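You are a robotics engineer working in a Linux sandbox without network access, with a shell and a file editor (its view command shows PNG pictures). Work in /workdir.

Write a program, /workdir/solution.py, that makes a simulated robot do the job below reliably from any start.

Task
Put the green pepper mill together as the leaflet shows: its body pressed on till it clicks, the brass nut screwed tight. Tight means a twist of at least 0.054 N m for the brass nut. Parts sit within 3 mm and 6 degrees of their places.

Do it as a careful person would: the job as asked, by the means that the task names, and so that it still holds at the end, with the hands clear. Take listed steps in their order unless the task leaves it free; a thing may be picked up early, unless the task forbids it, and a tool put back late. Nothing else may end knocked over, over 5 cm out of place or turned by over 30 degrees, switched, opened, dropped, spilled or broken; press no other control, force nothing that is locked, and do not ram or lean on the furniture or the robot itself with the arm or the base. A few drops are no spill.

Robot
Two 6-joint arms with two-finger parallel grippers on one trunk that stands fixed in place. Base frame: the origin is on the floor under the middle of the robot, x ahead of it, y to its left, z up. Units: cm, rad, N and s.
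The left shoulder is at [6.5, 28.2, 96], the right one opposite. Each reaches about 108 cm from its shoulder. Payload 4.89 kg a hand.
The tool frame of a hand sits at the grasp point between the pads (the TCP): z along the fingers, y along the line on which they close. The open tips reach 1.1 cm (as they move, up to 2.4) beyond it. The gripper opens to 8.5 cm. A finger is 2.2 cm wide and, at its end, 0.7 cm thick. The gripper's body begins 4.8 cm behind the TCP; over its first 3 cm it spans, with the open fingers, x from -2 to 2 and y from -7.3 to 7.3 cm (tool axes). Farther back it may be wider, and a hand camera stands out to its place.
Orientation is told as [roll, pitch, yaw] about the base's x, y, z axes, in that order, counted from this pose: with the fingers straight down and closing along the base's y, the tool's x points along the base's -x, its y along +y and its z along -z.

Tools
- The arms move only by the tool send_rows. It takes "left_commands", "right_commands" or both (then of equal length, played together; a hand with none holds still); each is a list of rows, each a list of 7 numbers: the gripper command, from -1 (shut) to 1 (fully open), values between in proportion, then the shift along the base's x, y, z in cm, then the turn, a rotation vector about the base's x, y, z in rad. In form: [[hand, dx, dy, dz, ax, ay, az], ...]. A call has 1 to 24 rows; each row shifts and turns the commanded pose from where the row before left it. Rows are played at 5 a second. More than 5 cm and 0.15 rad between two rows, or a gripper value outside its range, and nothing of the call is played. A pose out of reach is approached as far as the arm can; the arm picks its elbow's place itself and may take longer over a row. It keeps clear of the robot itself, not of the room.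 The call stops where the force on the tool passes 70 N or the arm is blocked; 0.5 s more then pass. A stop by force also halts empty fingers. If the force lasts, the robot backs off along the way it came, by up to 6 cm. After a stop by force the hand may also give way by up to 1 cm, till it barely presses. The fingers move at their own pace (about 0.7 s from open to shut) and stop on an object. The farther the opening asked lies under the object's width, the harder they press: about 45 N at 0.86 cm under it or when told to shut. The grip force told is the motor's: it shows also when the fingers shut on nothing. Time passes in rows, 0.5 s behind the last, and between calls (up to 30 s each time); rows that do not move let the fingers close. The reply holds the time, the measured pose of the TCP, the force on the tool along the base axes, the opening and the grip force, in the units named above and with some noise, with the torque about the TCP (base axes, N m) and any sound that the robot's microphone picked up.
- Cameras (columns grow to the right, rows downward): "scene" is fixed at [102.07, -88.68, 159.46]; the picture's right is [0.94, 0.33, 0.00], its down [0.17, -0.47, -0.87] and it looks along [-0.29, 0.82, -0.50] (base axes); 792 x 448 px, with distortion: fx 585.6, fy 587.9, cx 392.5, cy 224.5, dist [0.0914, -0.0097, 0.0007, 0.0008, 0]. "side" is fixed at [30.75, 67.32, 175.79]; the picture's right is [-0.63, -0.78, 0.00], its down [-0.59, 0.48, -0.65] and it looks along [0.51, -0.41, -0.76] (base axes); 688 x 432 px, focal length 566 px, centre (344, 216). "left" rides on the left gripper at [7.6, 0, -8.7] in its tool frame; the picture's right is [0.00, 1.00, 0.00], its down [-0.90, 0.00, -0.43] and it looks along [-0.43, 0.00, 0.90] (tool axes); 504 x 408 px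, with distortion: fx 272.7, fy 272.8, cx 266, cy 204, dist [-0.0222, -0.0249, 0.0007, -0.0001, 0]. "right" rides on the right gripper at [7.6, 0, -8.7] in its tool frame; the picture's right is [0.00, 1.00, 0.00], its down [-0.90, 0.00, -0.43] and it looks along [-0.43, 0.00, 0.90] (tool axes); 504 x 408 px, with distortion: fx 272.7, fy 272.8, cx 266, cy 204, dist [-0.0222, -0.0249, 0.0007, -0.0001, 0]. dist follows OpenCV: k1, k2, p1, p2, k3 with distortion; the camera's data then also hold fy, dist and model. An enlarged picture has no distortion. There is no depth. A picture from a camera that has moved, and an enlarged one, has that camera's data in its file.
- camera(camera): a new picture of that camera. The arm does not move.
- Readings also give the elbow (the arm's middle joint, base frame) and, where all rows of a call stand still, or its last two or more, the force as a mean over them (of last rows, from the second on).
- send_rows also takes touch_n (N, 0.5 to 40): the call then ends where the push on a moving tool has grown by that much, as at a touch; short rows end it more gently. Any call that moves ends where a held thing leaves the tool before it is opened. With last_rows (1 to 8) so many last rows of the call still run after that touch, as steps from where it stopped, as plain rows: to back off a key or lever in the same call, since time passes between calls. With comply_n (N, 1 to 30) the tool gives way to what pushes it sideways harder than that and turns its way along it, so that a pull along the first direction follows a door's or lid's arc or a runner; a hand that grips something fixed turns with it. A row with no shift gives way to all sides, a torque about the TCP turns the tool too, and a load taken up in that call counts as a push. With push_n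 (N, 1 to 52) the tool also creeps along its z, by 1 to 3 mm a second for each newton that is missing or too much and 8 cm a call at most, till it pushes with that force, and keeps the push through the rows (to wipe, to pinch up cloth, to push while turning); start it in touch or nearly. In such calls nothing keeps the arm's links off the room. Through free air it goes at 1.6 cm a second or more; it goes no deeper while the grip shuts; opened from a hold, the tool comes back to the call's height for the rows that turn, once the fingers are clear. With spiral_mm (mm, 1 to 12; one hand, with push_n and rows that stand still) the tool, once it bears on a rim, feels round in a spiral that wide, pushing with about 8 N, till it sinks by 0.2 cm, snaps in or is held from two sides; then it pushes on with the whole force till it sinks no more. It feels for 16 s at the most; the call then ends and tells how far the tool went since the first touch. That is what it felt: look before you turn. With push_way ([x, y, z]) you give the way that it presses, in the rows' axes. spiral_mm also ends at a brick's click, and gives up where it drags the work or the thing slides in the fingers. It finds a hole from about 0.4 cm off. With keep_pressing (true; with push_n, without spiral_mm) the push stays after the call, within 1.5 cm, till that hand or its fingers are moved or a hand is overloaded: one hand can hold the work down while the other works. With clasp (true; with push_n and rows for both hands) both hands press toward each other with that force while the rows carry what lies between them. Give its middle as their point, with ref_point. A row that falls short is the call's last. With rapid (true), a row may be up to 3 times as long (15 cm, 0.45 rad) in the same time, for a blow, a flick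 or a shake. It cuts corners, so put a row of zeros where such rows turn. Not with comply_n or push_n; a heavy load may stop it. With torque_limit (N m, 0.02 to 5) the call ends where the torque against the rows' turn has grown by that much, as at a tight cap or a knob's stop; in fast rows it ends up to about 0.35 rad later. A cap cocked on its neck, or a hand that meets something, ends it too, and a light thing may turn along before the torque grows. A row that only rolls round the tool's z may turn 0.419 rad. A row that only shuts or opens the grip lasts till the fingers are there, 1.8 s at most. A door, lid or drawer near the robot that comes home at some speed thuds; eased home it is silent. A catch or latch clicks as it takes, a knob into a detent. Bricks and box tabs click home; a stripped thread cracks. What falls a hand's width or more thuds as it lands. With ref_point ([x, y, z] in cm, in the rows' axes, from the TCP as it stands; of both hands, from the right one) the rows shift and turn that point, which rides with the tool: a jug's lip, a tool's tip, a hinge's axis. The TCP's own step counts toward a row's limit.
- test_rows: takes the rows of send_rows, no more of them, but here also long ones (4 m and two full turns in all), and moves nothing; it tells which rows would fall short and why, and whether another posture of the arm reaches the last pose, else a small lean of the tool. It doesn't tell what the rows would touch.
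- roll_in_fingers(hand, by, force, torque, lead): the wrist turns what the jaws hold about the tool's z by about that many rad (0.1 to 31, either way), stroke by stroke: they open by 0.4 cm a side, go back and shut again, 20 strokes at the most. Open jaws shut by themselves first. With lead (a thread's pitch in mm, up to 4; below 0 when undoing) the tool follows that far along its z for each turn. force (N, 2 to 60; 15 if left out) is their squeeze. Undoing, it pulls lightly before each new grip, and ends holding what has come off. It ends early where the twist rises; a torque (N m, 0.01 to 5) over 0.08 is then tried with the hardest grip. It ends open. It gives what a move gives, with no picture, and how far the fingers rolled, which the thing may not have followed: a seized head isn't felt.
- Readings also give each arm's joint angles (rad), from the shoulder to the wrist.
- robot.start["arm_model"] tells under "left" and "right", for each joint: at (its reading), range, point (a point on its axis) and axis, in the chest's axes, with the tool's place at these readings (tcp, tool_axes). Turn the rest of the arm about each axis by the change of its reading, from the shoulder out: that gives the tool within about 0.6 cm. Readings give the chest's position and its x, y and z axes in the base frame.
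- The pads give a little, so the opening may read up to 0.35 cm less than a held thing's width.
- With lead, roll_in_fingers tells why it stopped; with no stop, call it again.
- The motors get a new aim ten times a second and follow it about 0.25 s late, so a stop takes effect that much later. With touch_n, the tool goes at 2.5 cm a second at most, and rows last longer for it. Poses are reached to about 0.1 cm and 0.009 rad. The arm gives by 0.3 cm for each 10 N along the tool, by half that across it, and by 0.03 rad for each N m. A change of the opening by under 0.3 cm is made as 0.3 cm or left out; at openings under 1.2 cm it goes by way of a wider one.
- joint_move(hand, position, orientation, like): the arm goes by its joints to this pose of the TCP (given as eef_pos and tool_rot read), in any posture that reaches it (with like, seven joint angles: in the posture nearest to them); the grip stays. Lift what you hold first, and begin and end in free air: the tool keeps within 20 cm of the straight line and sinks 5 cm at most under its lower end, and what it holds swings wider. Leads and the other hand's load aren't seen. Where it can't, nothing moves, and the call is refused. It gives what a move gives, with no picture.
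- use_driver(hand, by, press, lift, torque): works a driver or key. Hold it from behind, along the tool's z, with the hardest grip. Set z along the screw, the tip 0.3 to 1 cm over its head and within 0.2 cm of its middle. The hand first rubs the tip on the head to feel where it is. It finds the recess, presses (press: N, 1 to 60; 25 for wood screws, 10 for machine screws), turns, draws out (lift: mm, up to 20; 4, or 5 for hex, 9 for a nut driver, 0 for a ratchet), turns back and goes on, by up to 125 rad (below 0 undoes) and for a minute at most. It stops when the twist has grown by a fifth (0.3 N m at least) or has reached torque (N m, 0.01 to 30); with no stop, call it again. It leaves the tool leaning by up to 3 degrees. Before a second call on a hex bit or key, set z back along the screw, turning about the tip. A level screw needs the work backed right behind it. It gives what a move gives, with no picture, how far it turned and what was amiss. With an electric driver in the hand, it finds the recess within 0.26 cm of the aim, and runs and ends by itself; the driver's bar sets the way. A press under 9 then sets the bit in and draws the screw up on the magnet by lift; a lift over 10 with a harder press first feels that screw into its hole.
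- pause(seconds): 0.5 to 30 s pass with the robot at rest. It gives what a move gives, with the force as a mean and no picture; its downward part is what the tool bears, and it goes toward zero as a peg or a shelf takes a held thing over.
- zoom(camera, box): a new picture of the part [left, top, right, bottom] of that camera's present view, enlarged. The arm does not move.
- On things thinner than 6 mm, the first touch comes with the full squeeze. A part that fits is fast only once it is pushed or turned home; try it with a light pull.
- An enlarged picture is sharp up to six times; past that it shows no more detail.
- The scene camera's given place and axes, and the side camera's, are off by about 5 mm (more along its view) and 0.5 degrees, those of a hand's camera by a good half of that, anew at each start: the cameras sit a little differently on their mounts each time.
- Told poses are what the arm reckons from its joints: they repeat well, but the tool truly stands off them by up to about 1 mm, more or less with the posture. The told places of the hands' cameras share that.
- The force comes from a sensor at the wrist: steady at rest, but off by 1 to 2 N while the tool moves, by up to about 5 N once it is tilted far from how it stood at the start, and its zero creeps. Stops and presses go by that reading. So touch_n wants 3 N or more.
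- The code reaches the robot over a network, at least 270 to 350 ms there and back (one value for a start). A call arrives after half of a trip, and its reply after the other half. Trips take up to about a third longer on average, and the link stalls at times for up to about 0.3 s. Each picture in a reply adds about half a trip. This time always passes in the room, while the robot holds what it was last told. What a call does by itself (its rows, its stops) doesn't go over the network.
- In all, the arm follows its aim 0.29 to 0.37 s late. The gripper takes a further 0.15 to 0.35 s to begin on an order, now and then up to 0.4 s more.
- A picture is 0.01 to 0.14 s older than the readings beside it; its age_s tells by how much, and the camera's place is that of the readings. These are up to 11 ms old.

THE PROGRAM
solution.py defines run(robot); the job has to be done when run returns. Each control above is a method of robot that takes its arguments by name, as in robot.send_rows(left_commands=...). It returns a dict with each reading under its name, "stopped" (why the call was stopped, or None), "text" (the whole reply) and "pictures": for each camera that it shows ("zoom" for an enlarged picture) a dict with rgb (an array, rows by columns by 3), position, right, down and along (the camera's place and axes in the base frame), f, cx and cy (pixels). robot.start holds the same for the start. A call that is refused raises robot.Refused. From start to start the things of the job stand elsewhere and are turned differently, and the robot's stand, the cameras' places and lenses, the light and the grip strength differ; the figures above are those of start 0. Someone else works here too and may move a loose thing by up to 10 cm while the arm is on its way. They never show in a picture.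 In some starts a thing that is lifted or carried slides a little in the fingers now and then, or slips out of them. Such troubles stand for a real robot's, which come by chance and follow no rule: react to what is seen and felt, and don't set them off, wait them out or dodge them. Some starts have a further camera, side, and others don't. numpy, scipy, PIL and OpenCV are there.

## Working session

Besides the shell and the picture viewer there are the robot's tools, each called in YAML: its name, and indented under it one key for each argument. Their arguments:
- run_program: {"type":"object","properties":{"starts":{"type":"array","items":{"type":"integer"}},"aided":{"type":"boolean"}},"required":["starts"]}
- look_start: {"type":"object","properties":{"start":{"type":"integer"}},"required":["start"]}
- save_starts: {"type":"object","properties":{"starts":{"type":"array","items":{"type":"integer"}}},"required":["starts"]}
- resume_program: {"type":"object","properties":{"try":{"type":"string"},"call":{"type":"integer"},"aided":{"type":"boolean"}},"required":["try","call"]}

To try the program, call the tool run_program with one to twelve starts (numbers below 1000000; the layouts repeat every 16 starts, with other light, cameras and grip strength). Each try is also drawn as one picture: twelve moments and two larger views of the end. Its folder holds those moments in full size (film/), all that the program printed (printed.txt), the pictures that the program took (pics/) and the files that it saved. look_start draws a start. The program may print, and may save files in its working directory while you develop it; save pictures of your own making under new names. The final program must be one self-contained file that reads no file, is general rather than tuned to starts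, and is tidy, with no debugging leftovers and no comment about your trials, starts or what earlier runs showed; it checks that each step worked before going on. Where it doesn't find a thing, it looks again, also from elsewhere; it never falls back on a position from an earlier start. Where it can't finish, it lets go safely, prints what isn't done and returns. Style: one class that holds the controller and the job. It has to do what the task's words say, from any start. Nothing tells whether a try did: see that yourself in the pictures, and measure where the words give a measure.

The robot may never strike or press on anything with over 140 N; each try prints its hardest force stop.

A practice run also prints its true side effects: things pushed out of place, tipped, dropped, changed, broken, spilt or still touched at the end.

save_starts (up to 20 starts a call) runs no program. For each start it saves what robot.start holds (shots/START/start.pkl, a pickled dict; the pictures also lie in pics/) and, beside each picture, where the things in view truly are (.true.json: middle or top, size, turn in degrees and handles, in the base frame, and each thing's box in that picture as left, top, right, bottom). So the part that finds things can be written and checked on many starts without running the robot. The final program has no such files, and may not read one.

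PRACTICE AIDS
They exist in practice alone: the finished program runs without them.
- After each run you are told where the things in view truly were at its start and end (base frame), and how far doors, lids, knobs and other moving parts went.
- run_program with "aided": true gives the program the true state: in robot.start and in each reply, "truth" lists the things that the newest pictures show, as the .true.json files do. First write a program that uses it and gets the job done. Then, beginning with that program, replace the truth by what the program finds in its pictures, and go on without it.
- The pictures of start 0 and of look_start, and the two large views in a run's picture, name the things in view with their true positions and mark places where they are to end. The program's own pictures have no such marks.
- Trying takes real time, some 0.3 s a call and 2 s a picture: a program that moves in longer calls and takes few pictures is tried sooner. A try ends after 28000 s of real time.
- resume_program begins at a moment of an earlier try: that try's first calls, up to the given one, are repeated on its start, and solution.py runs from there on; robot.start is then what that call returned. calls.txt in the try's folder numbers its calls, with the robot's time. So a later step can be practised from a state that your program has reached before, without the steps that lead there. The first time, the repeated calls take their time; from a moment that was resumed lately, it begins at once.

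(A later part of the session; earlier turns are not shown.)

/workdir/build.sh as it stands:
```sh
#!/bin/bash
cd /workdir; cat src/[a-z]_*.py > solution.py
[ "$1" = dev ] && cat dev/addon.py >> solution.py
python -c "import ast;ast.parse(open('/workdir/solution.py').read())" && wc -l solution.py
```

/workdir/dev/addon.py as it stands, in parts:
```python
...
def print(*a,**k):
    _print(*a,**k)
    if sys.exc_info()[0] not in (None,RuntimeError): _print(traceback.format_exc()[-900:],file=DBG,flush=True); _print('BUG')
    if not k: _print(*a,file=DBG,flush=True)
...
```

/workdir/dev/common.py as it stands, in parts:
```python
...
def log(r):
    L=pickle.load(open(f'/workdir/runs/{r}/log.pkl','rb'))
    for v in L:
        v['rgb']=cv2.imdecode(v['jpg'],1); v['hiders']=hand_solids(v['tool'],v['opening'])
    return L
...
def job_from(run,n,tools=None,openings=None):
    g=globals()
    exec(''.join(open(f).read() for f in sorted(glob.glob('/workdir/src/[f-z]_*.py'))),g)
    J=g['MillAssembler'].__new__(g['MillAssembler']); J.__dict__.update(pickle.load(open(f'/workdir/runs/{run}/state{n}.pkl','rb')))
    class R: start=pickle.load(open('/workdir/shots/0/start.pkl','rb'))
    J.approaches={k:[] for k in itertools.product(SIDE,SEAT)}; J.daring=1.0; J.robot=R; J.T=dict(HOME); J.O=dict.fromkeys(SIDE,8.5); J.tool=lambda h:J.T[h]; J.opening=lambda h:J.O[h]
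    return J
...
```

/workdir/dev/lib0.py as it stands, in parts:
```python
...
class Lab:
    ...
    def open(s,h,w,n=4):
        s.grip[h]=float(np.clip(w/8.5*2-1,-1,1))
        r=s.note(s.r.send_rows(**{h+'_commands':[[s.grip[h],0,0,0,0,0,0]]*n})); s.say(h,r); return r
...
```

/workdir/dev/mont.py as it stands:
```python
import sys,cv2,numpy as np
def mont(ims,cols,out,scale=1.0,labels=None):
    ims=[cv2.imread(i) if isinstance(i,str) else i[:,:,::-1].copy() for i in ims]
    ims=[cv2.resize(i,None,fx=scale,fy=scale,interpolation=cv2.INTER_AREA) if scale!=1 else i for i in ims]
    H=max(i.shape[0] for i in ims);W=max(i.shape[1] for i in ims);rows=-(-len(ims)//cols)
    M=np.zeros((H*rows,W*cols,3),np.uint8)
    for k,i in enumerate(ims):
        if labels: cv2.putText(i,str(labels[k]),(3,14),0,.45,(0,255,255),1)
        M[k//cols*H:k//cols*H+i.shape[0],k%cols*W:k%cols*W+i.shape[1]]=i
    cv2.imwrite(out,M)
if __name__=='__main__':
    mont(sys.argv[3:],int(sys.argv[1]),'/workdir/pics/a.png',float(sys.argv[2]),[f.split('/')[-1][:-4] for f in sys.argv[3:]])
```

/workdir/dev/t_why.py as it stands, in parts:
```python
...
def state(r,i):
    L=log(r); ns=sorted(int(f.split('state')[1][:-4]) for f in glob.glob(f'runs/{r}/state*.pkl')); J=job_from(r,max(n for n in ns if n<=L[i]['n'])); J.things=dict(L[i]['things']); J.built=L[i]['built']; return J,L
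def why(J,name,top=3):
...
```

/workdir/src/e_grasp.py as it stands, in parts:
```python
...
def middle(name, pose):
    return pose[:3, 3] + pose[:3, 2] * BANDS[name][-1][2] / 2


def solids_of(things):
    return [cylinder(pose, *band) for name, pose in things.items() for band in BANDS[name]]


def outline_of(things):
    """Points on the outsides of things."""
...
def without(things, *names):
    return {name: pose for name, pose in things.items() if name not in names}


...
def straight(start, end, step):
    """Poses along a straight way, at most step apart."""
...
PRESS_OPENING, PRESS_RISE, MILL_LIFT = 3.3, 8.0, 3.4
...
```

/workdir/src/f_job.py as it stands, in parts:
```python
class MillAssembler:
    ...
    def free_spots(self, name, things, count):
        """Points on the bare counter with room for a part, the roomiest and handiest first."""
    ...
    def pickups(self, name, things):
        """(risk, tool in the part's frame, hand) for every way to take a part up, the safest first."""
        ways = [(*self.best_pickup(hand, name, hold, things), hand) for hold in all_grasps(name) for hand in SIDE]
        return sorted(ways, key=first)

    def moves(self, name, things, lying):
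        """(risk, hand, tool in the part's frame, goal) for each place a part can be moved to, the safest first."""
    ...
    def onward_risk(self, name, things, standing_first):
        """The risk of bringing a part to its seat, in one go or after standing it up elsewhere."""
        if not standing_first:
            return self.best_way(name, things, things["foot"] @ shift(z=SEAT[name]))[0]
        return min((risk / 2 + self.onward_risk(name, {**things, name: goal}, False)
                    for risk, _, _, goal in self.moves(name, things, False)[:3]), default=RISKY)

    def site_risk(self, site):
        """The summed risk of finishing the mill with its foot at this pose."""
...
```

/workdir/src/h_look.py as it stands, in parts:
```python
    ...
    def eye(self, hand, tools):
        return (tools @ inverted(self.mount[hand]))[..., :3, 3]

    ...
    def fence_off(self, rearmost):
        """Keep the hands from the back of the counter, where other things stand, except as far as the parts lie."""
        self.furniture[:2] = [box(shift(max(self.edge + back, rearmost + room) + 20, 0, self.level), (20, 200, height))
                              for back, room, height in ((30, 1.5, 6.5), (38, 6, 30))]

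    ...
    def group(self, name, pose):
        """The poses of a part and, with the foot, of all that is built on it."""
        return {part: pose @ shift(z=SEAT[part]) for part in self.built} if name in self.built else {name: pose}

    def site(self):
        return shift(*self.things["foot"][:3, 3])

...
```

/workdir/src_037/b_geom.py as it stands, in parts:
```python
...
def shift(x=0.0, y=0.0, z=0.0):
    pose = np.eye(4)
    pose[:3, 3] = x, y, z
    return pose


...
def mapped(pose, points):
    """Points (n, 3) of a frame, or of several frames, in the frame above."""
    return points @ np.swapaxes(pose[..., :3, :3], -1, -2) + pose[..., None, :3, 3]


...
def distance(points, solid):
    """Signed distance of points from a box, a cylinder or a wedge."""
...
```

```bash
cd /workdir; sed -n 77,91p runs/043_start142/dbg.txt | cut -c1-170; cat > /tmp/a.py <<'E'
exec(open('/workdir/dev/common.py').read())
L=log('043_start142')
for i in range(70,92):
    v=L[i]; print(i,v['n'],v['tag'],v['hand'],v['tool'][:3,3],{k:v['truth'][k]['centre'] for k in ('foot','body')},v['truth']['foot']['n'])
E
python /tmp/a.py; sed -n 166,200p runs/043_start142/calls.txt | cut -c1-160
```

```text
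[165|297] == add body
    track foot #71 [0.5 0.5] err[-0.11  0.15 -0.01] lean 0/0
    track foot #72 [0.5 0.5] err[-0.1   0.15 -0.01] lean 0/0
    track foot #73 [0.49 0.49] err[-0.08  0.08 -0.  ] lean 0/0
    track foot #74 [0.48 0.48] err[-0.02  0.09 -0.04] lean 0/0
[184|353] pick body right tilt 135 world 44 [84.95 16.08 93.33]
    track body #75 [0.69 0.69] err[-0.05  0.12 -0.08] lean 91/91
    track body #76 [0.67 0.81] err[-0.09  0.08 -0.02] lean 91/91
    track body #77 [0.68 0.76] err[-0.09  0.08 -0.01] lean 91/91
    opening 4.1 33.7
    hold #79 [0.7  0.91 0.97] SLID [-0.19 -0.02 -0.16] 0.2 err[-0.13  0.12  0.04] lean 91/91
      heard : thud
      stopped send_rows stopped in row 11 (right hand): the held thing left the tool; the commanded pose is now the measured one
    SLIP body [ 84.19   1.14 107.74] lean 91 edge 67.25 0.0 25.2
Trouble: the body slipped out of the fingers.
70 165 is_seated right [ 69.12  -3.05 100.88] {'foot': [73.4, -0.7, 91.3], 'body': [85.1, 16.5, 92.7]} 165
71 168 track right [ 63.13  -3.54 108.53] {'foot': [73.4, -0.7, 91.3], 'body': [85.1, 16.5, 92.7]} 168
72 170 track right [ 61.51  10.29 112.65] {'foot': [73.4, -0.7, 91.3], 'body': [85.1, 16.5, 92.7]} 170
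73 182 track right [ 80.19 -17.85 108.51] {'foot': [90.6, -14.9, 91.3], 'body': [85.1, 16.5, 92.7]} 182
74 184 track right [ 85.93 -30.4  112.75] {'foot': [90.6, -14.9, 91.3], 'body': [85.1, 16.5, 92.7]} 184
75 187 track right [ 74.8    8.18 100.95] {'foot': [90.6, -14.9, 91.3], 'body': [85.1, 16.5, 92.7]} 187
76 189 track right [84.47 12.06 97.66] {'foot': [90.6, -14.9, 91.3], 'body': [85.1, 16.5, 92.7]} 189
77 192 track right [85.   16.04 93.29] {'foot': [90.6, -14.9, 91.3], 'body': [85.1, 16.5, 92.7]} 192
78 195 hold right [84.97 16.15 93.61] {'foot': [90.6, -14.9, 91.3], 'body': [85.1, 16.2, 92.7]} 195
79 197 hold right [84.97 16.16 97.35] {'foot': [90.6, -14.9, 91.3], 'body': [85.1, 16.2, 96.4]} 197
80 204 overview right [ 55.94  -8.06 121.45] {'foot': [90.6, -14.9, 91.3], 'body': [80.9, 5.9, 92.7]} 204
81 206 overview right [ 66.01 -14.01 121.49] {'foot': [90.6, -14.9, 91.3], 'body': [80.9, 5.9, 92.7]} 206
82 208 overview right [ 62.03  -8.07 121.57] {'foot': [90.6, -14.9, 91.3], 'body': [80.9, 5.9, 92.7]} 208
83 210 overview right [ 59.99   2.07 121.49] {'foot': [90.6, -14.9, 91.3], 'body': [80.9, 5.9, 92.7]} 210
84 212 overview right [ 69.96  -8.05 121.53] {'foot': [90.6, -14.9, 91.3], 'body': [80.9, 5.9, 92.7]} 212
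85 213 examine right [ 69.96  -8.04 121.53] {'foot': [90.6, -14.9, 91.3], 'body': [80.9, 5.9, 92.7]} 213
86 214 examine right [ 69.96  -8.04 121.53] {'foot': [90.6, -14.9, 91.3], 'body': [80.9, 5.9, 92.7]} 214
87 215 examine right [ 69.96  -8.04 121.53] {'foot': [90.6, -14.9, 91.3], 'body': [80.9, 5.9, 92.7]} 215
88 216 examine right [ 69.96  -8.04 121.53] {'foot': [90.6, -14.9, 91.3], 'body': [80.9, 5.9, 92.7]} 216
89 217 examine right [ 69.96  -8.04 121.53] {'foot': [90.6, -14.9, 91.3], 'body': [80.9, 5.9, 92.7]} 217
90 220 overview left [ 55.96   8.09 121.47] {'foot': [90.6, -14.9, 91.3], 'body': [80.9, 5.9, 92.7]} 220
91 222 overview left [ 66.06  13.89 121.47] {'foot': [90.6, -14.9, 91.3], 'body': [80.9, 5.9, 92.7]} 222
166 312.7 s send_rows
167 314.3 s send_rows
168 314.6 s zoom
169 317.2 s send_rows
170 317.5 s zoom
171 320.4 s send_rows
172 323.7 s send_rows
173 326.1 s send_rows
174 328.8 s send_rows
175 334.5 s send_rows
176 339.8 s send_rows
177 342.2 s send_rows
178 344.7 s send_rows
179 346.3 s send_rows
180 348.6 s send_rows
181 350.4 s send_rows
182 350.7 s zoom
183 353.4 s send_rows
184 353.8 s zoom
185 355.9 s send_rows
186 360.9 s send_rows
187 361.3 s zoom
188 363.5 s send_rows
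189 364.0 s zoom
190 365.5 s send_rows
191 369.1 s send_rows
192 369.4 s zoom
193 370.9 s send_rows
194 373.4 s send_rows
195 373.8 s zoom
196 375.6 s send_rows
197 375.9 s zoom
198 380.2 s send_rows
199 382.1 s pause
200 383.6 s send_rows
```

View /workdir/runs/043_start142/film.png

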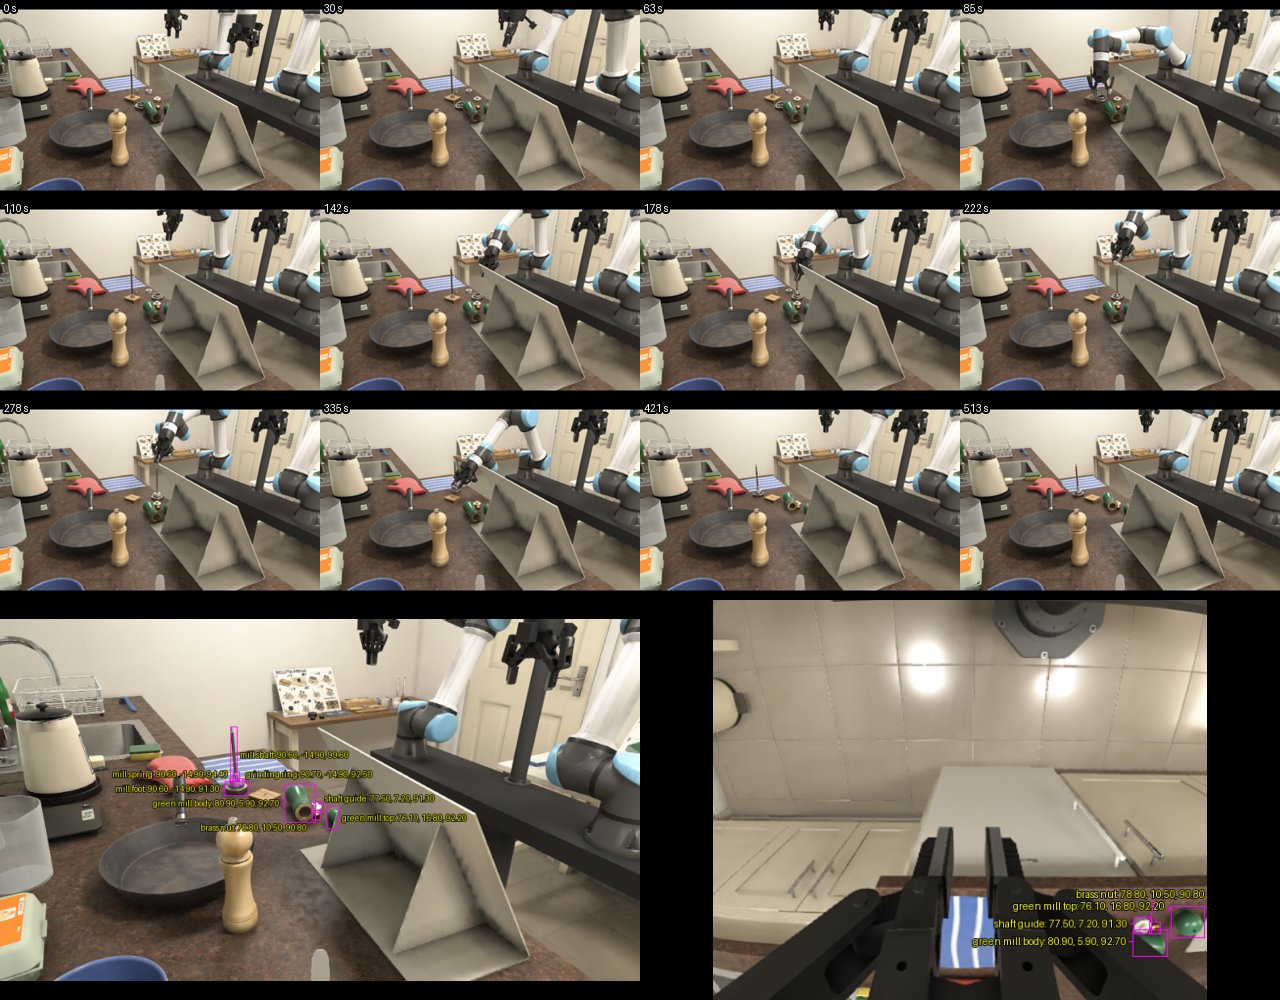

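```bash
cd /workdir; cat > /tmp/a.py <<'E'
exec(open('/workdir/dev/t_why.py').read().split("if __name__")[0])
J,L=state('043_start142',99)
print({n:middle(n,p).round(1).tolist() for n,p in J.things.items()},J.things['body'][:3,2],J.edge,J.built)
print(J.furniture)
J.fence_off(outline_of(without(J.things, "rack"))[:, 0].max())
for d in (1,3):
    J.daring=d
    print('daring',d)
    for n in ('body','guide','nut','top'):
        print(n); why(J,n,2)
        t=time.time(); print([(round(m[0],1),m[1],middle(n,m[3])[:2].round(0).tolist()) for m in J.moves(n,J.things,False)[:4]],time.time()-t)
    print('site',J.site_risk(J.site()))
    T=without(J.things,'guide','nut'); print('without both', J.pickups('body',T)[0][0], J.onward_risk('body',T,False),J.onward_risk('body',T,True))
    for q in ('guide','nut','top'):
        T=without(J.things,q); print('without',q, J.pickups('body',T)[0][0], J.onward_risk('body',T,False),J.onward_risk('body',T,True))
E
python /tmp/a.py
```

```text
{'rack': [85.8, -5.0, 90.8], 'shaft': [90.6, -15.0, 99.5], 'top': [76.1, 16.8, 92.1], 'guide': [77.3, 7.1, 91.3], 'ring': [90.6, -15.0, 92.4], 'nut': [78.6, 10.5, 90.9], 'spring': [90.6, -15.0, 94.3], 'foot': [90.6, -15.0, 91.2], 'body': [80.9, 5.8, 92.6]} [ 0.23  0.97 -0.03] 67.25 ['foot', 'shaft', 'ring', 'spring']
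[('box', array([[   1.  ,    0.  ,    0.  , -117.25],
       [   0.  ,    1.  ,    0.  ,    0.  ],
       [   0.  ,    0.  ,    1.  ,  -89.94],
       [   0.  ,    0.  ,    0.  ,    1.  ]]), array([ 20. , 200. ,   6.5])), ('box', array([[   1.  ,    0.  ,    0.  , -125.25],
       [   0.  ,    1.  ,    0.  ,    0.  ],
       [   0.  ,    0.  ,    1.  ,  -89.94],
       [   0.  ,    0.  ,    0.  ,    1.  ]]), array([ 20., 200.,  30.])), ('wedge', array([[  1.  ,  -0.08,   0.  , -77.29],
       [  0.08,   1.  ,   0.  , -51.06],
       [  0.  ,   0.  ,   1.  , -89.94],
       [  0.  ,   0.  ,   0.  ,   1.  ]]), array([ 9.65, 21.  , 26.5 ,  5.6 ]))]
daring 1
body
10000.6 10 right tilt 108 world 17 room 4.9 {'guide': -0.6}
10000.7 8 left tilt 90 world 15 room 5.9 {'counter': 0.85, 'guide': -1.1}
[] 0.18631863594055176
guide
10000.5 10 right tilt 15 world 15 room 5.1 {'counter': 0.63, 'body': -2.19}
10000.5 11 right tilt 15 world 15 room 5.1 {'counter': 0.63, 'body': -2.19}
[] 0.18143200874328613
nut
10002.3 10 right tilt 101 world 101 room -0.6 {'counter': -6.31, 'top': -2.2, 'guide': -0.96, 'body': 0.29}
10002.4 15 left tilt 10 world 10 room 5.0 {'counter': 0.69, 'body': -2.71}
[] 0.3202941417694092
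top
0.6 15 left tilt 10 world 10 room 5.2 {}
0.7 4 left tilt 10 world 10 room 5.2 {'counter': 1.12}
[(np.float64(0.9), 'left', [76.0, -12.0]), (np.float64(0.9), 'left', [74.0, -6.0]), (np.float64(1.1), 'left', [74.0, 16.0]), (np.float64(1.1), 'left', [73.0, -2.0])] 0.3916909694671631
site 64.46632891080874
without both 0.3196015270362014 25.0 0.8682553912884035
without guide 0.6457397443039532 25.0 0.9670468953613441
without nut 10000.30757624492 25.0 25.0
without top 10000.588330154003 25.0 25.0
daring 3
body
10000.2 10 right tilt 108 world 17 room 4.9 {'guide': -0.6}
10000.3 12 right tilt 120 world 29 room 3.9 {'guide': -0.53}
[] 0.17355871200561523
guide
10000.2 0 left tilt 0 world 0 room 5.9 {'body': -2.0}
10000.2 6 right tilt 52 world 52 room 5.7 {'body': -1.15}
[] 0.19282865524291992
nut
10000.5 12 right tilt 20 world 20 room 4.7 {'counter': 0.69, 'body': -2.71}
10000.5 14 right tilt 20 world 20 room 4.7 {'counter': 0.69, 'body': -2.71}
[] 0.30863308906555176
top
0.3 19 right tilt 40 world 40 room 5.8 {}
0.3 19 left tilt 40 world 40 room 4.1 {}
[(np.float64(0.4), 'right', [76.0, -12.0]), (np.float64(0.4), 'right', [74.0, -6.0]), (np.float64(0.5), 'right', [74.0, 16.0]), (np.float64(0.5), 'right', [73.0, -2.0])] 0.36636853218078613
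site 63.07074479385748
without both 0.23580571982043344 25.0 0.6842825137477111
without guide 0.26500054987657784 25.0 0.6659479618699669
without nut 10000.21975414909 25.0 25.0
without top 10000.23858616714 25.0 25.0
```

```bash
cd /workdir; cat dev/t_mc.py; cat src/b_geom.py | sed -n 60,184p
```

```text
# t_mc.py seed count mode(move|drop) [part]: planner against random displacements
exec(open('/workdir/dev/common.py').read())
import os
seed,count,mode=int(sys.argv[1]),int(sys.argv[2]),sys.argv[3]; only=sys.argv[4:] 
R={}
for r in sorted(glob.glob('/workdir/runs/03[0-9]_start*')+glob.glob('/workdir/runs/02[67]_start*')):
    ns=sorted(int(f.split('state')[1][:-4]) for f in glob.glob(r+'/state*.pkl'))
    if len(ns)>=10: R[int(r.split('start')[1])%16]=(os.path.basename(r),{len(pickle.load(open(f'{r}/state{n}.pkl','rb'))['built']):n for n in ns})
def case(k):
    rng=np.random.default_rng(k); r,ns=R[rng.choice(list(R))]; name=rng.choice(only or ORDER).item()
    J=job_from(r,ns[1+ORDER.index(name)]); assert J.built[-1]==list(SEAT)[ORDER.index(name)]
    old=J.things[name]
    for _ in range(500):
        a=rng.uniform(0,6.3); d=rng.uniform(4,10) if mode=='move' else rng.uniform(0,12)
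        if mode=='move' and name!='shaft': p=shift(d*np.cos(a),d*np.sin(a))@old
        else:
            c=middle(name,old if rng.random()<.6 else J.things['foot']); rs=[q for q in rests(name) if round(lean(q)) in eval(os.environ.get('LEAN','(0,67,80,89,90,91,93,138,178,180)'))]
            p=shift(c[0]+d*np.cos(a),c[1]+d*np.sin(a),J.level)@turn('z',rng.uniform(0,6.3))@rs[rng.integers(len(rs))]
        o=outline_of({name:p})
        if o[:,0].min()>J.edge+1 and o[:,0].max()<J.edge+31 and min(distance(o,s).min() for s in solids_of(without(J.things,name))+J.furniture[2:])>(1.5 if mode=='move' else .3): break
    if name=='spring' and p[0,2]>0.1: p=p@shift(z=2.4)@turn('y',np.pi)
    J.things[name]=p; J.fence_off(outline_of(without(J.things,'rack'))[:,0].max()); return r,J,name
def plan(J,name):
    moves=[]
    J.pick=lambda hand,part,hold:moves.append(part); J.put_down=lambda hand,goal:J.things.update({moves[-1]:goal})
    def sm(name):
        r,hand,hold,site=J.best_shift(name,'body' if 'body' in J.built else 'foot'); require(hand,'no'); moves.append(f'mill {length((site-J.site())[:3,3]):.0f}cm {r:.0f}'); J.things.update(J.group('foot',site))
    J.shift_mill=sm
    for left in (5,4,3,2,1,0):
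        risk,hand,hold=J.best_way(name,J.things,J.things['foot']@shift(z=SEAT[name]))
        if hand: return True,moves
        if not left: return False,moves
        try: J.make_way(name)
        except RuntimeError: return False,moves
if count:
  from collections import Counter
  C=Counter()
  for k in range(seed,seed+count) if count>0 else eval(os.environ['K']):
    r,J,name=case(k); p=J.things[name]; t=time.time()
    gaps={n:round(min(distance(outline_of({name:p}),s).min() for s in solids_of({n:q})),1) for n,q in without(J.things,name,*J.built[1:]).items()}
    gaps['leaf']=round(min([distance(outline_of({name:p}),s).min() for s in J.furniture[2:]]+[99]),1)
    ok,moves=plan(J,name); C[name,ok]+=1; C['moves',len(moves)]+=1
    if os.environ.get('V') or not ok or time.time()-t>60 or 'mill' in str(moves): print(ok,k,r,name,f'lean {lean(p):.0f}',(middle(name,p)-J.things['foot'][:3,3])[:2].round(0),f'x {middle(name,p)[0]:.0f}',{n:float(g) for n,g in gaps.items() if g<4},moves,f'{time.time()-t:.0f}s',flush=True)
  print(sorted((k[0],k[1],v) for k,v in C.items()))
    return turn("z", np.radians(azimuth)) @ turn("y", -np.radians(tilt)) @ DOWNWARD


def box(pose, half):
    return "box", inverted(pose), np.array(half, float)


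def cylinder(pose, radius, bottom, top):
    return "cylinder", inverted(pose @ shift(z=(bottom + top) / 2)), np.array([radius, (top - bottom) / 2])


def wedge(pose, *size):
    return "wedge", inverted(pose), np.array(size)


def distance(points, solid):
    """Signed distance of points from a box, a cylinder or a wedge."""
    kind, to_local, size = solid
    x, y, z = np.moveaxis(points @ to_local[:3, :3].T + to_local[:3, 3], -1, 0)
    if kind == "cylinder":
        gaps = [np.hypot(x, y) - size[0], abs(z) - size[1]]
    elif kind == "wedge":
        depth, half, height, ridge = size
        slopes = [(s * (x - ridge) * height + (z - height) * (depth - s * ridge)) / np.hypot(depth - s * ridge, height)
                  for s in (-1, 1)]
        gaps = [np.max([*slopes, z - height], axis=0), abs(y) - half]
    else:
        gaps = [abs(x) - size[0], abs(y) - size[1], abs(z) - size[2]]
    outside = np.sqrt(sum(np.maximum(gap, 0) ** 2 for gap in gaps))
    return outside + np.minimum(functools.reduce(np.maximum, gaps), 0)


# ------------------------------------------------------------- arm and hand

SHOULDER = np.array([6.0, 42.0, 96.0])
UPPER_ARM, FOREARM, WRIST_OFFSET, WRIST_LINK, HAND_LENGTH = 42.5, 39.2, 13.4, 10.0, 24.2
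JOINT_LEVER = np.array([70.0, 50.0, 40.0, 25.0, 25.0, 12.0])

# Among the spheres that cover an arm and its hand: the arm's, those below its elbow, the hand's bulky ones.
ARM, LOWER_ARM, BULKY = slice(0, 27), slice(0, 14), slice(27, 41)


def arm_plane(swing):
    forward = np.stack([np.cos(swing), np.sin(swing), np.zeros_like(swing)], -1)
    return forward, np.cross(UP, forward)


def joints_for(side, poses):
    """Swing, shoulder, elbow, wrist pitch, wrist yaw and roll; the elbow is 0 out of reach."""
    x, z = poses[..., :3, 0], poses[..., :3, 2]
    wrist = poses[..., :3, 3] - HAND_LENGTH * z - SHOULDER * [1, side, 1]
    span = np.maximum(length(wrist[..., :2]), WRIST_OFFSET)
    swing = np.arctan2(wrist[..., 1], wrist[..., 0]) + side * np.arcsin(WRIST_OFFSET / span)
    forward, normal = arm_plane(swing)
    link = unit(np.cross(z, normal))
    reach = wrist - WRIST_LINK * link
    out, up = dot(reach, forward), reach[..., 2]
    elbow = np.arccos(np.clip((out ** 2 + up ** 2 - UPPER_ARM ** 2 - FOREARM ** 2) / (2 * UPPER_ARM * FOREARM), -1, 1))
    shoulder = np.arctan2(out, up) - np.arctan2(FOREARM * np.sin(elbow), UPPER_ARM + FOREARM * np.cos(elbow))
    pitch = np.arctan2(-link[..., 2], dot(link, forward))
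    yaw = np.arccos(np.clip(-side * dot(z, normal), -1, 1))
    roll = np.arctan2(side * dot(np.cross(z, link), x), -dot(link, x))
    return np.stack([swing, shoulder, elbow, pitch, yaw, roll], -1)


def arm_at(side, joints):
    """The tool's poses and the centres and radii of spheres that cover the arm."""
    swing, shoulder, elbow, pitch, yaw, roll = (joints[..., i, None] for i in range(6))
    forward, normal = arm_plane(swing[..., 0])
    inward = -side * normal
    base = SHOULDER * [1, side, 1]
    knee = base + UPPER_ARM * (np.sin(shoulder) * forward + np.cos(shoulder) * UP)
    end = knee + FOREARM * (np.sin(shoulder + elbow) * forward + np.cos(shoulder + elbow) * UP)
    link = np.cos(pitch) * forward - np.sin(pitch) * UP
    z = np.cos(yaw) * inward + np.sin(yaw) * np.cross(normal, link)
    x = -np.cos(roll) * link + side * np.sin(roll) * np.cross(z, link)
    corner = end + WRIST_OFFSET * inward
    wrist = corner + WRIST_LINK * link
    poses = np.tile(np.eye(4), joints.shape[:-1] + (1, 1))
    poses[..., :3, :] = np.stack([x, np.cross(z, x), z, wrist + HAND_LENGTH * z], -1)
    spheres = [(knee + (end - knee) * t + 0.7 * inward, 5.2) for t in np.linspace(0.1, 0.9, 9)]
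    spheres += [(end + t * inward, 5.5) for t in (-1.5, 2, 6, 10, 13.4)]
    spheres += [(knee + t * inward, 7.0) for t in (2, 8, 14)]
    spheres += [(corner + t * link, 5.3) for t in (-1.5, 3.5, 7, 11)]
    spheres += [(wrist + t * z, 5.2) for t in (-2, 2, 5.5, 9, 12)] + [(knee + 1.07 * (end - knee), 5.4)]
    return poses, np.stack([c for c, _ in spheres], -2), np.array([r for _, r in spheres])


def joint_room(joints):
    """How far a posture stays from joint limits and singularities, scaled like a gap in cm."""
    _, shoulder, elbow, pitch, yaw, roll = np.moveaxis(joints, -1, 0)
    return np.min([10 * (elbow - 0.2), 10 * (2.7 - elbow), 5 * (yaw - 0.35), 5 * (2.75 - yaw),
                   10 * (2.95 - abs(roll)), 10 * (2.0 - abs(pitch)), 10 * (1.6 - abs(shoulder))], axis=0)


def finger_reach(opening):
    return float(np.interp(opening, [0, 2, 4, 6, 8.5], [2.45, 2.47, 2.3, 1.94, 1.15]))


@functools.lru_cache(None)
def hand_spheres(opening):
    """Rows of x, y, z and radius in the tool frame; the first rows are the bulky parts."""
    tip, half = finger_reach(opening), opening / 2
    spheres = [(x, y, z, 2.3) for x, z in ((7.6, -9.3), (8.0, -10.6), (4.6, -10.5)) for y in (-0.7, 0.7)]
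    spheres += [(-4.1, y, z, 2.1) for y in (-0.6, 0.6) for z in (-9.1, -11.2)]
    spheres += [(0, y, -7.0, 2.6) for y in (-3, 0, 3)] + [(0, 0, -10.5, 4.0)]
    for s in (-1, 1):
        spheres += [(x, s * (half + 0.35), tip - z, 0.4) for x in (-0.75, 0, 0.75) for z in (0.4, 1.3, 2.3, 3.3)]
        spheres += [(x, s * (half + y), tip - 0.05, 0.05) for x in (-1.05, 1.05) for y in (0.05, 0.65)]
        for x in (-0.65, 0.65):
            spheres += [(x, s * (half + 0.85), tip - z, 0.75) for z in (1.5, 2.8)]
            spheres += [(x, s * (half + y), tip - z, 1.2) for y, z in ((1.1, 4.6), (2.2, 5.6))]
            spheres += [(x, s * (3.2 + 0.65 * half), -4.8, 1.5), (x, s * (5.0 + 0.27 * half), -7.4, 1.7)]
    return np.array(spheres, float)


def hand_solids(tool, opening):
    """Boxes for what of the hand may hide things from its own camera."""
    tip, half = finger_reach(opening), opening / 2
    solids = [box(tool @ shift(z=-7.5), (2.1, 7.5, 2.9))]
    for s in (-1, 1):
        solids.append(box(tool @ shift(0, s * (half + 0.37), tip - 1.9), (1.15, 0.42, 1.95)))
        solids.append(box(tool @ shift(0, s * (half + 1.1), tip - 2.6), (1.2, 0.55, 1.9)))
        solids.append(box(tool @ shift(0, s * (half / 2 + 3.2), tip - 5.8), (2.0, 3.7 - half / 2 + 0.5, 2.1)))
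    return solids
```

```bash
cd /workdir; export OMP_NUM_THREADS=1 OPENBLAS_NUM_THREADS=1; cp -r src src_043; (timeout 550 python dev/t_mc.py 5000 70 drop body > /tmp/mc1.txt 2>&1 &) ; (timeout 550 python dev/t_mc.py 6000 90 drop > /tmp/mc2.txt 2>&1 &); sleep 2; grep -n "Trouble\|Not done" runs/043_start138/dbg.txt | cut -c1-120; tail -25 runs/043_start138/dbg.txt | sed 's/  */ /g' | cut -c1-130; sleep 500; cat /tmp/mc1.txt /tmp/mc2.txt | cut -c1-170
```

```text
66:Trouble: the spring stays 1.1 cm above its seat.
94:Trouble: the spring isn't where it was.
107:Trouble: the fingers didn't get the spring.
119:Trouble: the spring isn't where it was.
130:Trouble: the left arm can't go there.
131:Not done: put on the spring, put on the body, press the body home, put on the guide, put on the top, put on the nut,
[237|424] identify body True #86+1 [0.72 0.72] err[-0.03 -0.21 0.04] lean 0/0
[238|424] identify top True #87+1 [0.63 0.63] err[-0.06 -0.19 0.07] lean 0/0
[240|428] identify foot True #88+1 [0.46 0.46] err[-0.1 -0.15 0.04] lean 0/0
[241|428] identify guide True #89+1 [0.73 0.73] err[-0.14 -0.18 0.2 ] lean 0/0
[244|432] identify nut True #90+2 [0.67 0.67 0.64] err[-0.04 -0.19 0.08] lean 0/0
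[246|436] identify spring True #92+1 [0.83 0.68] err[-0.96 0.37 1.07] lean 0/0
 track foot #93 [0.45 0.43] err[-0.08 -0.03 -0. ] lean 0/0
 track foot #94 [0.45 0.46] err[-0.04 -0.04 -0.03] lean 0/0
[251|448] pick spring left tilt 42 world 42 [ 64.04 -12.75 94.33]
 track spring #95 [0.8 0.8] err[-1.77 0.76 1.07] lean 0/0
 track spring #96 [0.38 0. ] err[-1.77 0.76 1.07] lean 0/0
Trouble: the spring isn't where it was.
[270|482] identify body True #102+1 [0.72 0.72] err[-0.15 -0.09 0.12] lean 0/0
[271|482] identify top True #103+1 [0.78 0.77] err[-0. -0.05 -0.06] lean 0/0
[273|486] identify foot True #104+1 [0.46 0.46] err[-0.01 -0.02 -0.02] lean 0/0
[274|486] identify guide True #105+1 [0.72 0.72] err[-0.1 0.04 0.2 ] lean 0/0
[275|486] identify nut True #106+1 [0.72 0.72] err[ 0.05 -0.05 0.03] lean 0/0
[276|486] identify spring True #107+1 [0.91 0.9 ] err[-0.72 0.73 1.07] lean 0/0
 track foot #108 [0.43 0.43] err[-0.03 -0.02 -0.04] lean 0/0
 track foot #109 [0.42 0.42] err[-0.04 -0.02 -0.04] lean 0/0
[280|493] pick spring left tilt 42 world 42 [ 64.67 -12.89 94.33]
 track spring #110 [0.85 0.85] err[-0.38 -0.71 1.07] lean 0/0
Trouble: the left arm can't go there.
Not done: put on the spring, put on the body, press the body home, put on the guide, put on the top, put on the nut, tighten the n
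[284|502] == clear_hands
False 5063 038_start116 body lean 180 [21. 24.] x 95 {'leaf': 0.6} [] 13s
[('body', False, 1), ('body', True, 69), ('moves', 0, 36), ('moves', 1, 34)]
False 6025 038_start117 ring lean 90 [  9. -13.] x 81 {} [] 16s
True 6042 038_start114 ring lean 0 [-12.   7.] x 76 {'foot': 1.6, 'leaf': 3.0} ['mill 18cm 10072'] 15s
False 6057 038_start112 shaft lean 93 [ 2. 11.] x 76 {'ring': 3.4, 'leaf': 0.9} [] 9s
False 6069 038_start115 guide lean 180 [ 2. 12.] x 78 {'rack': 0.8} [] 9s
True 6070 038_start117 ring lean 180 [15. -7.] x 77 {'foot': 0.8} ['mill 14cm 20', 'ring'] 26s
True 6071 038_start115 nut lean 180 [9. 5.] x 77 {'rack': 1.2, 'foot': 1.1} ['mill 8cm 9', 'nut', 'nut'] 26s
True 6086 038_start118 shaft lean 93 [14. 15.] x 77 {'rack': 1.8, 'body': 1.2, 'foot': 1.3} ['mill 18cm 29', 'shaft'] 14s
[('body', True, 16), ('guide', False, 1), ('guide', True, 10), ('moves', 0, 40), ('moves', 1, 36), ('moves', 2, 13), ('moves', 3, 1), ('nut', True, 16), ('ring', False, 1
```

```bash
cd /workdir; cat dev/sub.py; ls src_043 | head -3; diff -r src src_043 && echo same; cat dev/opt.py; tail -2 /tmp/mc2.txt | cut -c1-600; grep -h "SLIP" runs/0{35,36,37,38,39,40,41,42,43}_start*/dbg.txt | sed 's/  */ /g' | cut -c1-80
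```

```text
def sub(f,*pairs):
    s=open(f).read()
    for a,b in pairs:
        assert a in s,(f,a)
        s=s.replace(a,b)
    open(f,'w').write(s)
a_head.py
a_shapes.py
b_geom.py
same
# opt.py "dict(...)" [RUN N]: dev build with options, resuming from runs/RUN/stateN.pkl
import sys,subprocess,pickle,base64,glob,json,numpy as np
subprocess.run(['/workdir/build.sh','dev']); o=eval(sys.argv[1])
if len(sys.argv)>2:
    r,n=sys.argv[2],int(sys.argv[3]); S=pickle.load(open(f'/workdir/runs/{r}/state{n}.pkl','rb'))
    ns=sorted(int(f.split('state')[1][:-4]) for f in glob.glob(f'/workdir/runs/{r}/state*.pkl'))
    pics={h:json.load(open(f'/workdir/runs/{r}/pics/000_{h}.json')) for h in('left','right')}
    o.update(skip=S.pop('steps',ns.index(n)+1),n=n,state=base64.b64encode(pickle.dumps((S,pics))).decode())
    if 'more' in o: o['last']=o['skip']+o['more']
s=open('/workdir/solution.py').read(); open('/workdir/solution.py','w').write(s.replace('#OPT','OPT='+repr(o)))
True 6086 038_start118 shaft lean 93 [14. 15.] x 77 {'rack': 1.8, 'body': 1.2, 'foot': 1.3} ['mill 18cm 29', 'shaft'] 14s
[('body', True, 16), ('guide', False, 1), ('guide', True, 10), ('moves', 0, 40), ('moves', 1, 36), ('moves', 2, 13), ('moves', 3, 1), ('nut', True, 16), ('ring', False, 1), ('ring', True, 17), ('shaft', False, 1), ('shaft', True, 7), ('spring', True, 10), ('top', True, 11)]
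 SLIP ring [87.28 19.3 94.1 ] lean 0 edge 67.5 3.01 0.0
 SLIP nut [83.18 1.05 98.09] lean 0 edge 67.5 1.66 0.0
 SLIP nut [83.87 0.43 94.14] lean 0 edge 67.5 1.63 0.0
 SLIP foot [62.8 1.36 98.03] lean 0 edge 52.75 0.0 33.1
 SLIP spring [76.48 -7.04 93.94] lean 0 edge 67.25 0.92 0.1
 SLIP foot [82.53 7.41 94.12] lean 0 edge 67.25 0.0 31.1
 SLIP body [89.98 16.16 96.86] lean 91 edge 67.25 4.13 0.7
 SLIP ring [56.9 15.1 93.85] lean 0 edge 52.75 0.0 31.4
 SLIP foot [72.47 -3.81 97.98] lean 0 edge 67.25 0.0 24.6
 SLIP body [ 84.19 1.14 107.74] lean 91 edge 67.25 0.0 25.2
 SLIP foot [79.57 -5.22 98. ] lean 0 edge 62.5 0.0 26.0
 SLIP ring [ 79.37 -19.48 101.9 ] lean 0 edge 62.5 0.6 41.0
```

```bash
cd /workdir; for r in runs/038_start* runs/040_start* runs/043_start*; do s=${r##*start}; echo "$((s%16)) $s $(grep -m1 ' site ' $r/dbg.txt | sed 's/  */ /g;s/\[ /[/' | cut -c6-60) | $(grep ' pick ' $r/dbg.txt | awk '{printf "%s%s ", $3, substr($4,1,1)=="l"?"L":"R"}') | $(grep -c Trouble $r/dbg.txt)"; done | sort -n | sed 's/shaft/sh/g;s/spring/sp/g;s/ring/ri/g;s/guide/gu/g'
```

```text
0 112  [74.04 12.22 90.19] risk 15.2 edge 67.5 | footL shR riR riR spR bodyR guL topL nutR nutR nutR  | 3
0 128  [73.23 12.07 90.05] risk 15.3 edge 67.25 | footL footR shR riR riL riR riL riR  | 6
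0 144  [73.5 12.04 89.96] risk 16.7 edge 67.25 | footL shR riR spR bodyR guL topL nutR  | 0
1 113  [71.23 0. 90.11] risk 13.8 edge 53.0 | shR riR spR bodyL guL topR nutR  | 0
1 129  [71.24 -0.13 89.99] risk 19.4 edge 52.75 | shR riR spR bodyL guL topR nutR nutR  | 1
1 145  [71.17 -0.04 90. ] risk 15.8 edge 53.0 | shR riR spR bodyL bodyR guR topR nutR  | 1
2 114  [70.03 23.06 90.03] risk 15.4 edge 62.5 | footL shR riR spR bodyR guL topL nutR  | 0
2 130  [77.56 23.32 90.07] risk 20.5 edge 62.5 | footL footR shR riL spR bodyR guL topL nutR  | 1
2 146  [69.98 22.76 90.01] risk 17.3 edge 62.5 | footL shR riR spR bodyR guL topL nutR  | 0
3 115  [75.74 -20.52 90.01] risk 20.2 edge 62.25 | footR shR riR spR spR bodyR guR topR topR nutR  | 1
3 131  [76.04 -19.98 90.04] risk 21.0 edge 62.5 | footR shR riR spR spR bodyR guR topR nutR  | 0
3 147  [79.28 -19.51 90.02] risk 43.4 edge 62.5 | footR footR shR riR spR spR bodyR guR topR nutR  | 3
4 116  [73.7 -2.7 90.03] risk 17.8 edge 67.5 | footR shL riR spR bodyL guL topR nutL  | 0
4 132  [73.71 -2.95 90.07] risk 17.9 edge 67.25 | footR shL riR spR spR bodyL bodyL guL topR nutL  | 2
5 117  [71.5 -4.79 90.17] risk 21.5 edge 53.0 | shR riR spR spR bodyR guR topR nutR nutL  | 1
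5 133  [71.45 -4.86 90.16] risk 21.6 edge 52.75 | shR riR spR spR spR bodyR guR topR nutR  | 1
6 118  [71.94 -0.01 90.07] risk 19.2 edge 57.5 | shR riR spL bodyL bodyR guL topL nutL  | 0
6 134  [72.09 0.1 90.12] risk 18.7 edge 57.75 | shR riR spL bodyL bodyR guR topL nutL  | 0
7 119  [77.42 -15.05 90.04] risk 13.1 edge 57.75 | footR shL riR spL bodyR guR topR nutR  | 0
7 135  [77.23 -14.99 90.02] risk 13.3 edge 57.75 | footR shL riR spL bodyR guR topR nutR  | 0
8 120  [71.64 -1.23 89.99] risk 15.1 edge 53.0 | shR riR spR bodyR guR topR nutR  | 0
8 136  [71.64 -1.17 90.02] risk 17.0 edge 53.0 | shR riR spR bodyR guR topR nutR  | 0
9 121  [63.9 2.68 89.96] risk 21.5 edge 52.75 | footL shL riL spR spR spL bodyL  | 7
9 137  [60.47 -7.95 89.99] risk 15.3 edge 52.75 | footL shL riR riL spR bodyL guR topL nutL nutR  | 2
10 122  [63.8 -4. 90.07] risk 12.0 edge 57.75 | shR riR spR bodyL guL topL nutR  | 0
10 138  [63.81 -3.99 89.98] risk 15.6 edge 57.75 | shL riR spR spR spR spL spL  | 5
11 123  [72.75 -1.48 90.02] risk 15.0 edge 67.5 | footR footR shR riR spR bodyL guL topL nutR  | 1
11 139  [72.81 -1.26 90.02] risk 16.8 edge 67.5 | footR shR riR spR bodyL guL topL nutR  | 0
12 124  [73.42 4.22 90.09] risk 13.0 edge 67.25 | footL footL shR riR spR spL bodyL guL topL nutR  | 2
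12 140  [73.74 4.76 90.09] risk 14.5 edge 67.75 | footL shR riR spR bodyL guL topL nutR  | 0
13 125  [68.47 -12.75 89.98] risk 17.3 edge 62.75 | footR shR riR spL bodyL guR topR nutR  | 0
13 141  [68.51 -12.78 90.08] risk 19.4 edge 62.5 | footR shR riR spL bodyL guR topR nutR  | 0
14 126  [72.76 -4.21 90.08] risk 19.2 edge 67.5 | footR shR riR spR spR bodyL bodyL guL topL nutL  | 1
14 142  [73.27 -0.61 89.96] risk 20.9 edge 67.25 | footR shR riR spR bodyR  | 6
15 127  [77.6 -9.05 90.18] risk 20.7 edge 57.75 | shR riR spR bodyR guR topR nutR  | 0
15 143  [77.59 -9.08 89.96] risk 22.2 edge 57.75 | shR riR spR bodyL bodyR guR topR nutR  | 0
```

```bash
cd /workdir; cat > /tmp/a.py <<'E'
exec(open('/workdir/dev/t_why.py').read().split("if __name__")[0])
J=job_from('043_start142',165)
print({n:middle(n,p).round(1).tolist() for n,p in J.things.items()},J.things['body'][:3,2],J.edge,J.built)
why(J,'body',4)
loose=without(J.things,*J.built)
for spot in J.free_spots('foot',loose,24):
    site=shift(*spot); way=shift(z=MILL_LIFT)@straight(J.site(),site,2.0)
    gap = min(distance(mapped(way, outline_of({"foot": np.eye(4)})), solid).min() for solid in solids_of(loose))
    print(spot[:2],f'gap {gap:.1f} n {len(way)} pick {min(99,J.pickups("body", {**loose, **J.group("foot", site)})[0][0]):.1f} site {min(999,J.site_risk(site)):.0f}')
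E
python /tmp/a.py
```

```text
{'rack': [85.8, -5.0, 90.8], 'shaft': [73.3, -0.6, 99.5], 'body': [85.0, 16.5, 92.6], 'top': [76.0, 16.9, 92.3], 'guide': [77.3, 7.2, 91.3], 'ring': [73.3, -0.6, 92.5], 'nut': [78.6, 10.6, 90.8], 'spring': [73.3, -0.6, 94.4], 'foot': [73.3, -0.6, 91.3]} [ 0.12  0.99 -0.03] 67.25 ['foot', 'shaft', 'ring', 'spring']
10000.5 8 left tilt 90 world 1 room 4.8 {'furn': 0.16}
10000.5 5 left tilt 80 world 11 room 5.1 {'furn': -4.86}
10000.5 7 left tilt 72 world 19 room 4.4 {'furn': -5.78}
10000.6 9 left tilt 90 world 1 room 5.0 {'furn': -2.04}
[74.75 -1.25] gap 4.1 n 2 pick 99.0 site 62
[ 75.5 -12. ] gap 4.1 n 7 pick 99.0 site 13
[74.5 -6.5] gap 4.0 n 5 pick 99.0 site 12
[72.25  3.25] gap 2.5 n 3 pick 4.4 site 15
[ 72.25 -16.  ] gap 4.1 n 9 pick 99.0 site 12
[ 80.25 -14.  ] gap 2.3 n 9 pick 99.0 site 15
[79.25  1.25] gap 2.2 n 5 pick 99.0 site 65
[84.5   5.25] gap 1.3 n 8 pick 99.0 site 66
[ 85.25 -15.  ] gap 1.6 n 11 pick 99.0 site 63
[90.5  5. ] gap 1.7 n 11 pick 99.0 site 68
[ 90.25 -14.75] gap 1.6 n 13 pick 3.1 site 64
[92. 10.] gap -0.1 n 12 pick 99.0 site 999
[92.25 15.  ] gap -1.2 n 14 pick 99.0 site 999
[92.75  0.5 ] gap 1.6 n 11 pick 3.1 site 91
[92.75 20.  ] gap -1.6 n 16 pick 3.7 site 999
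```

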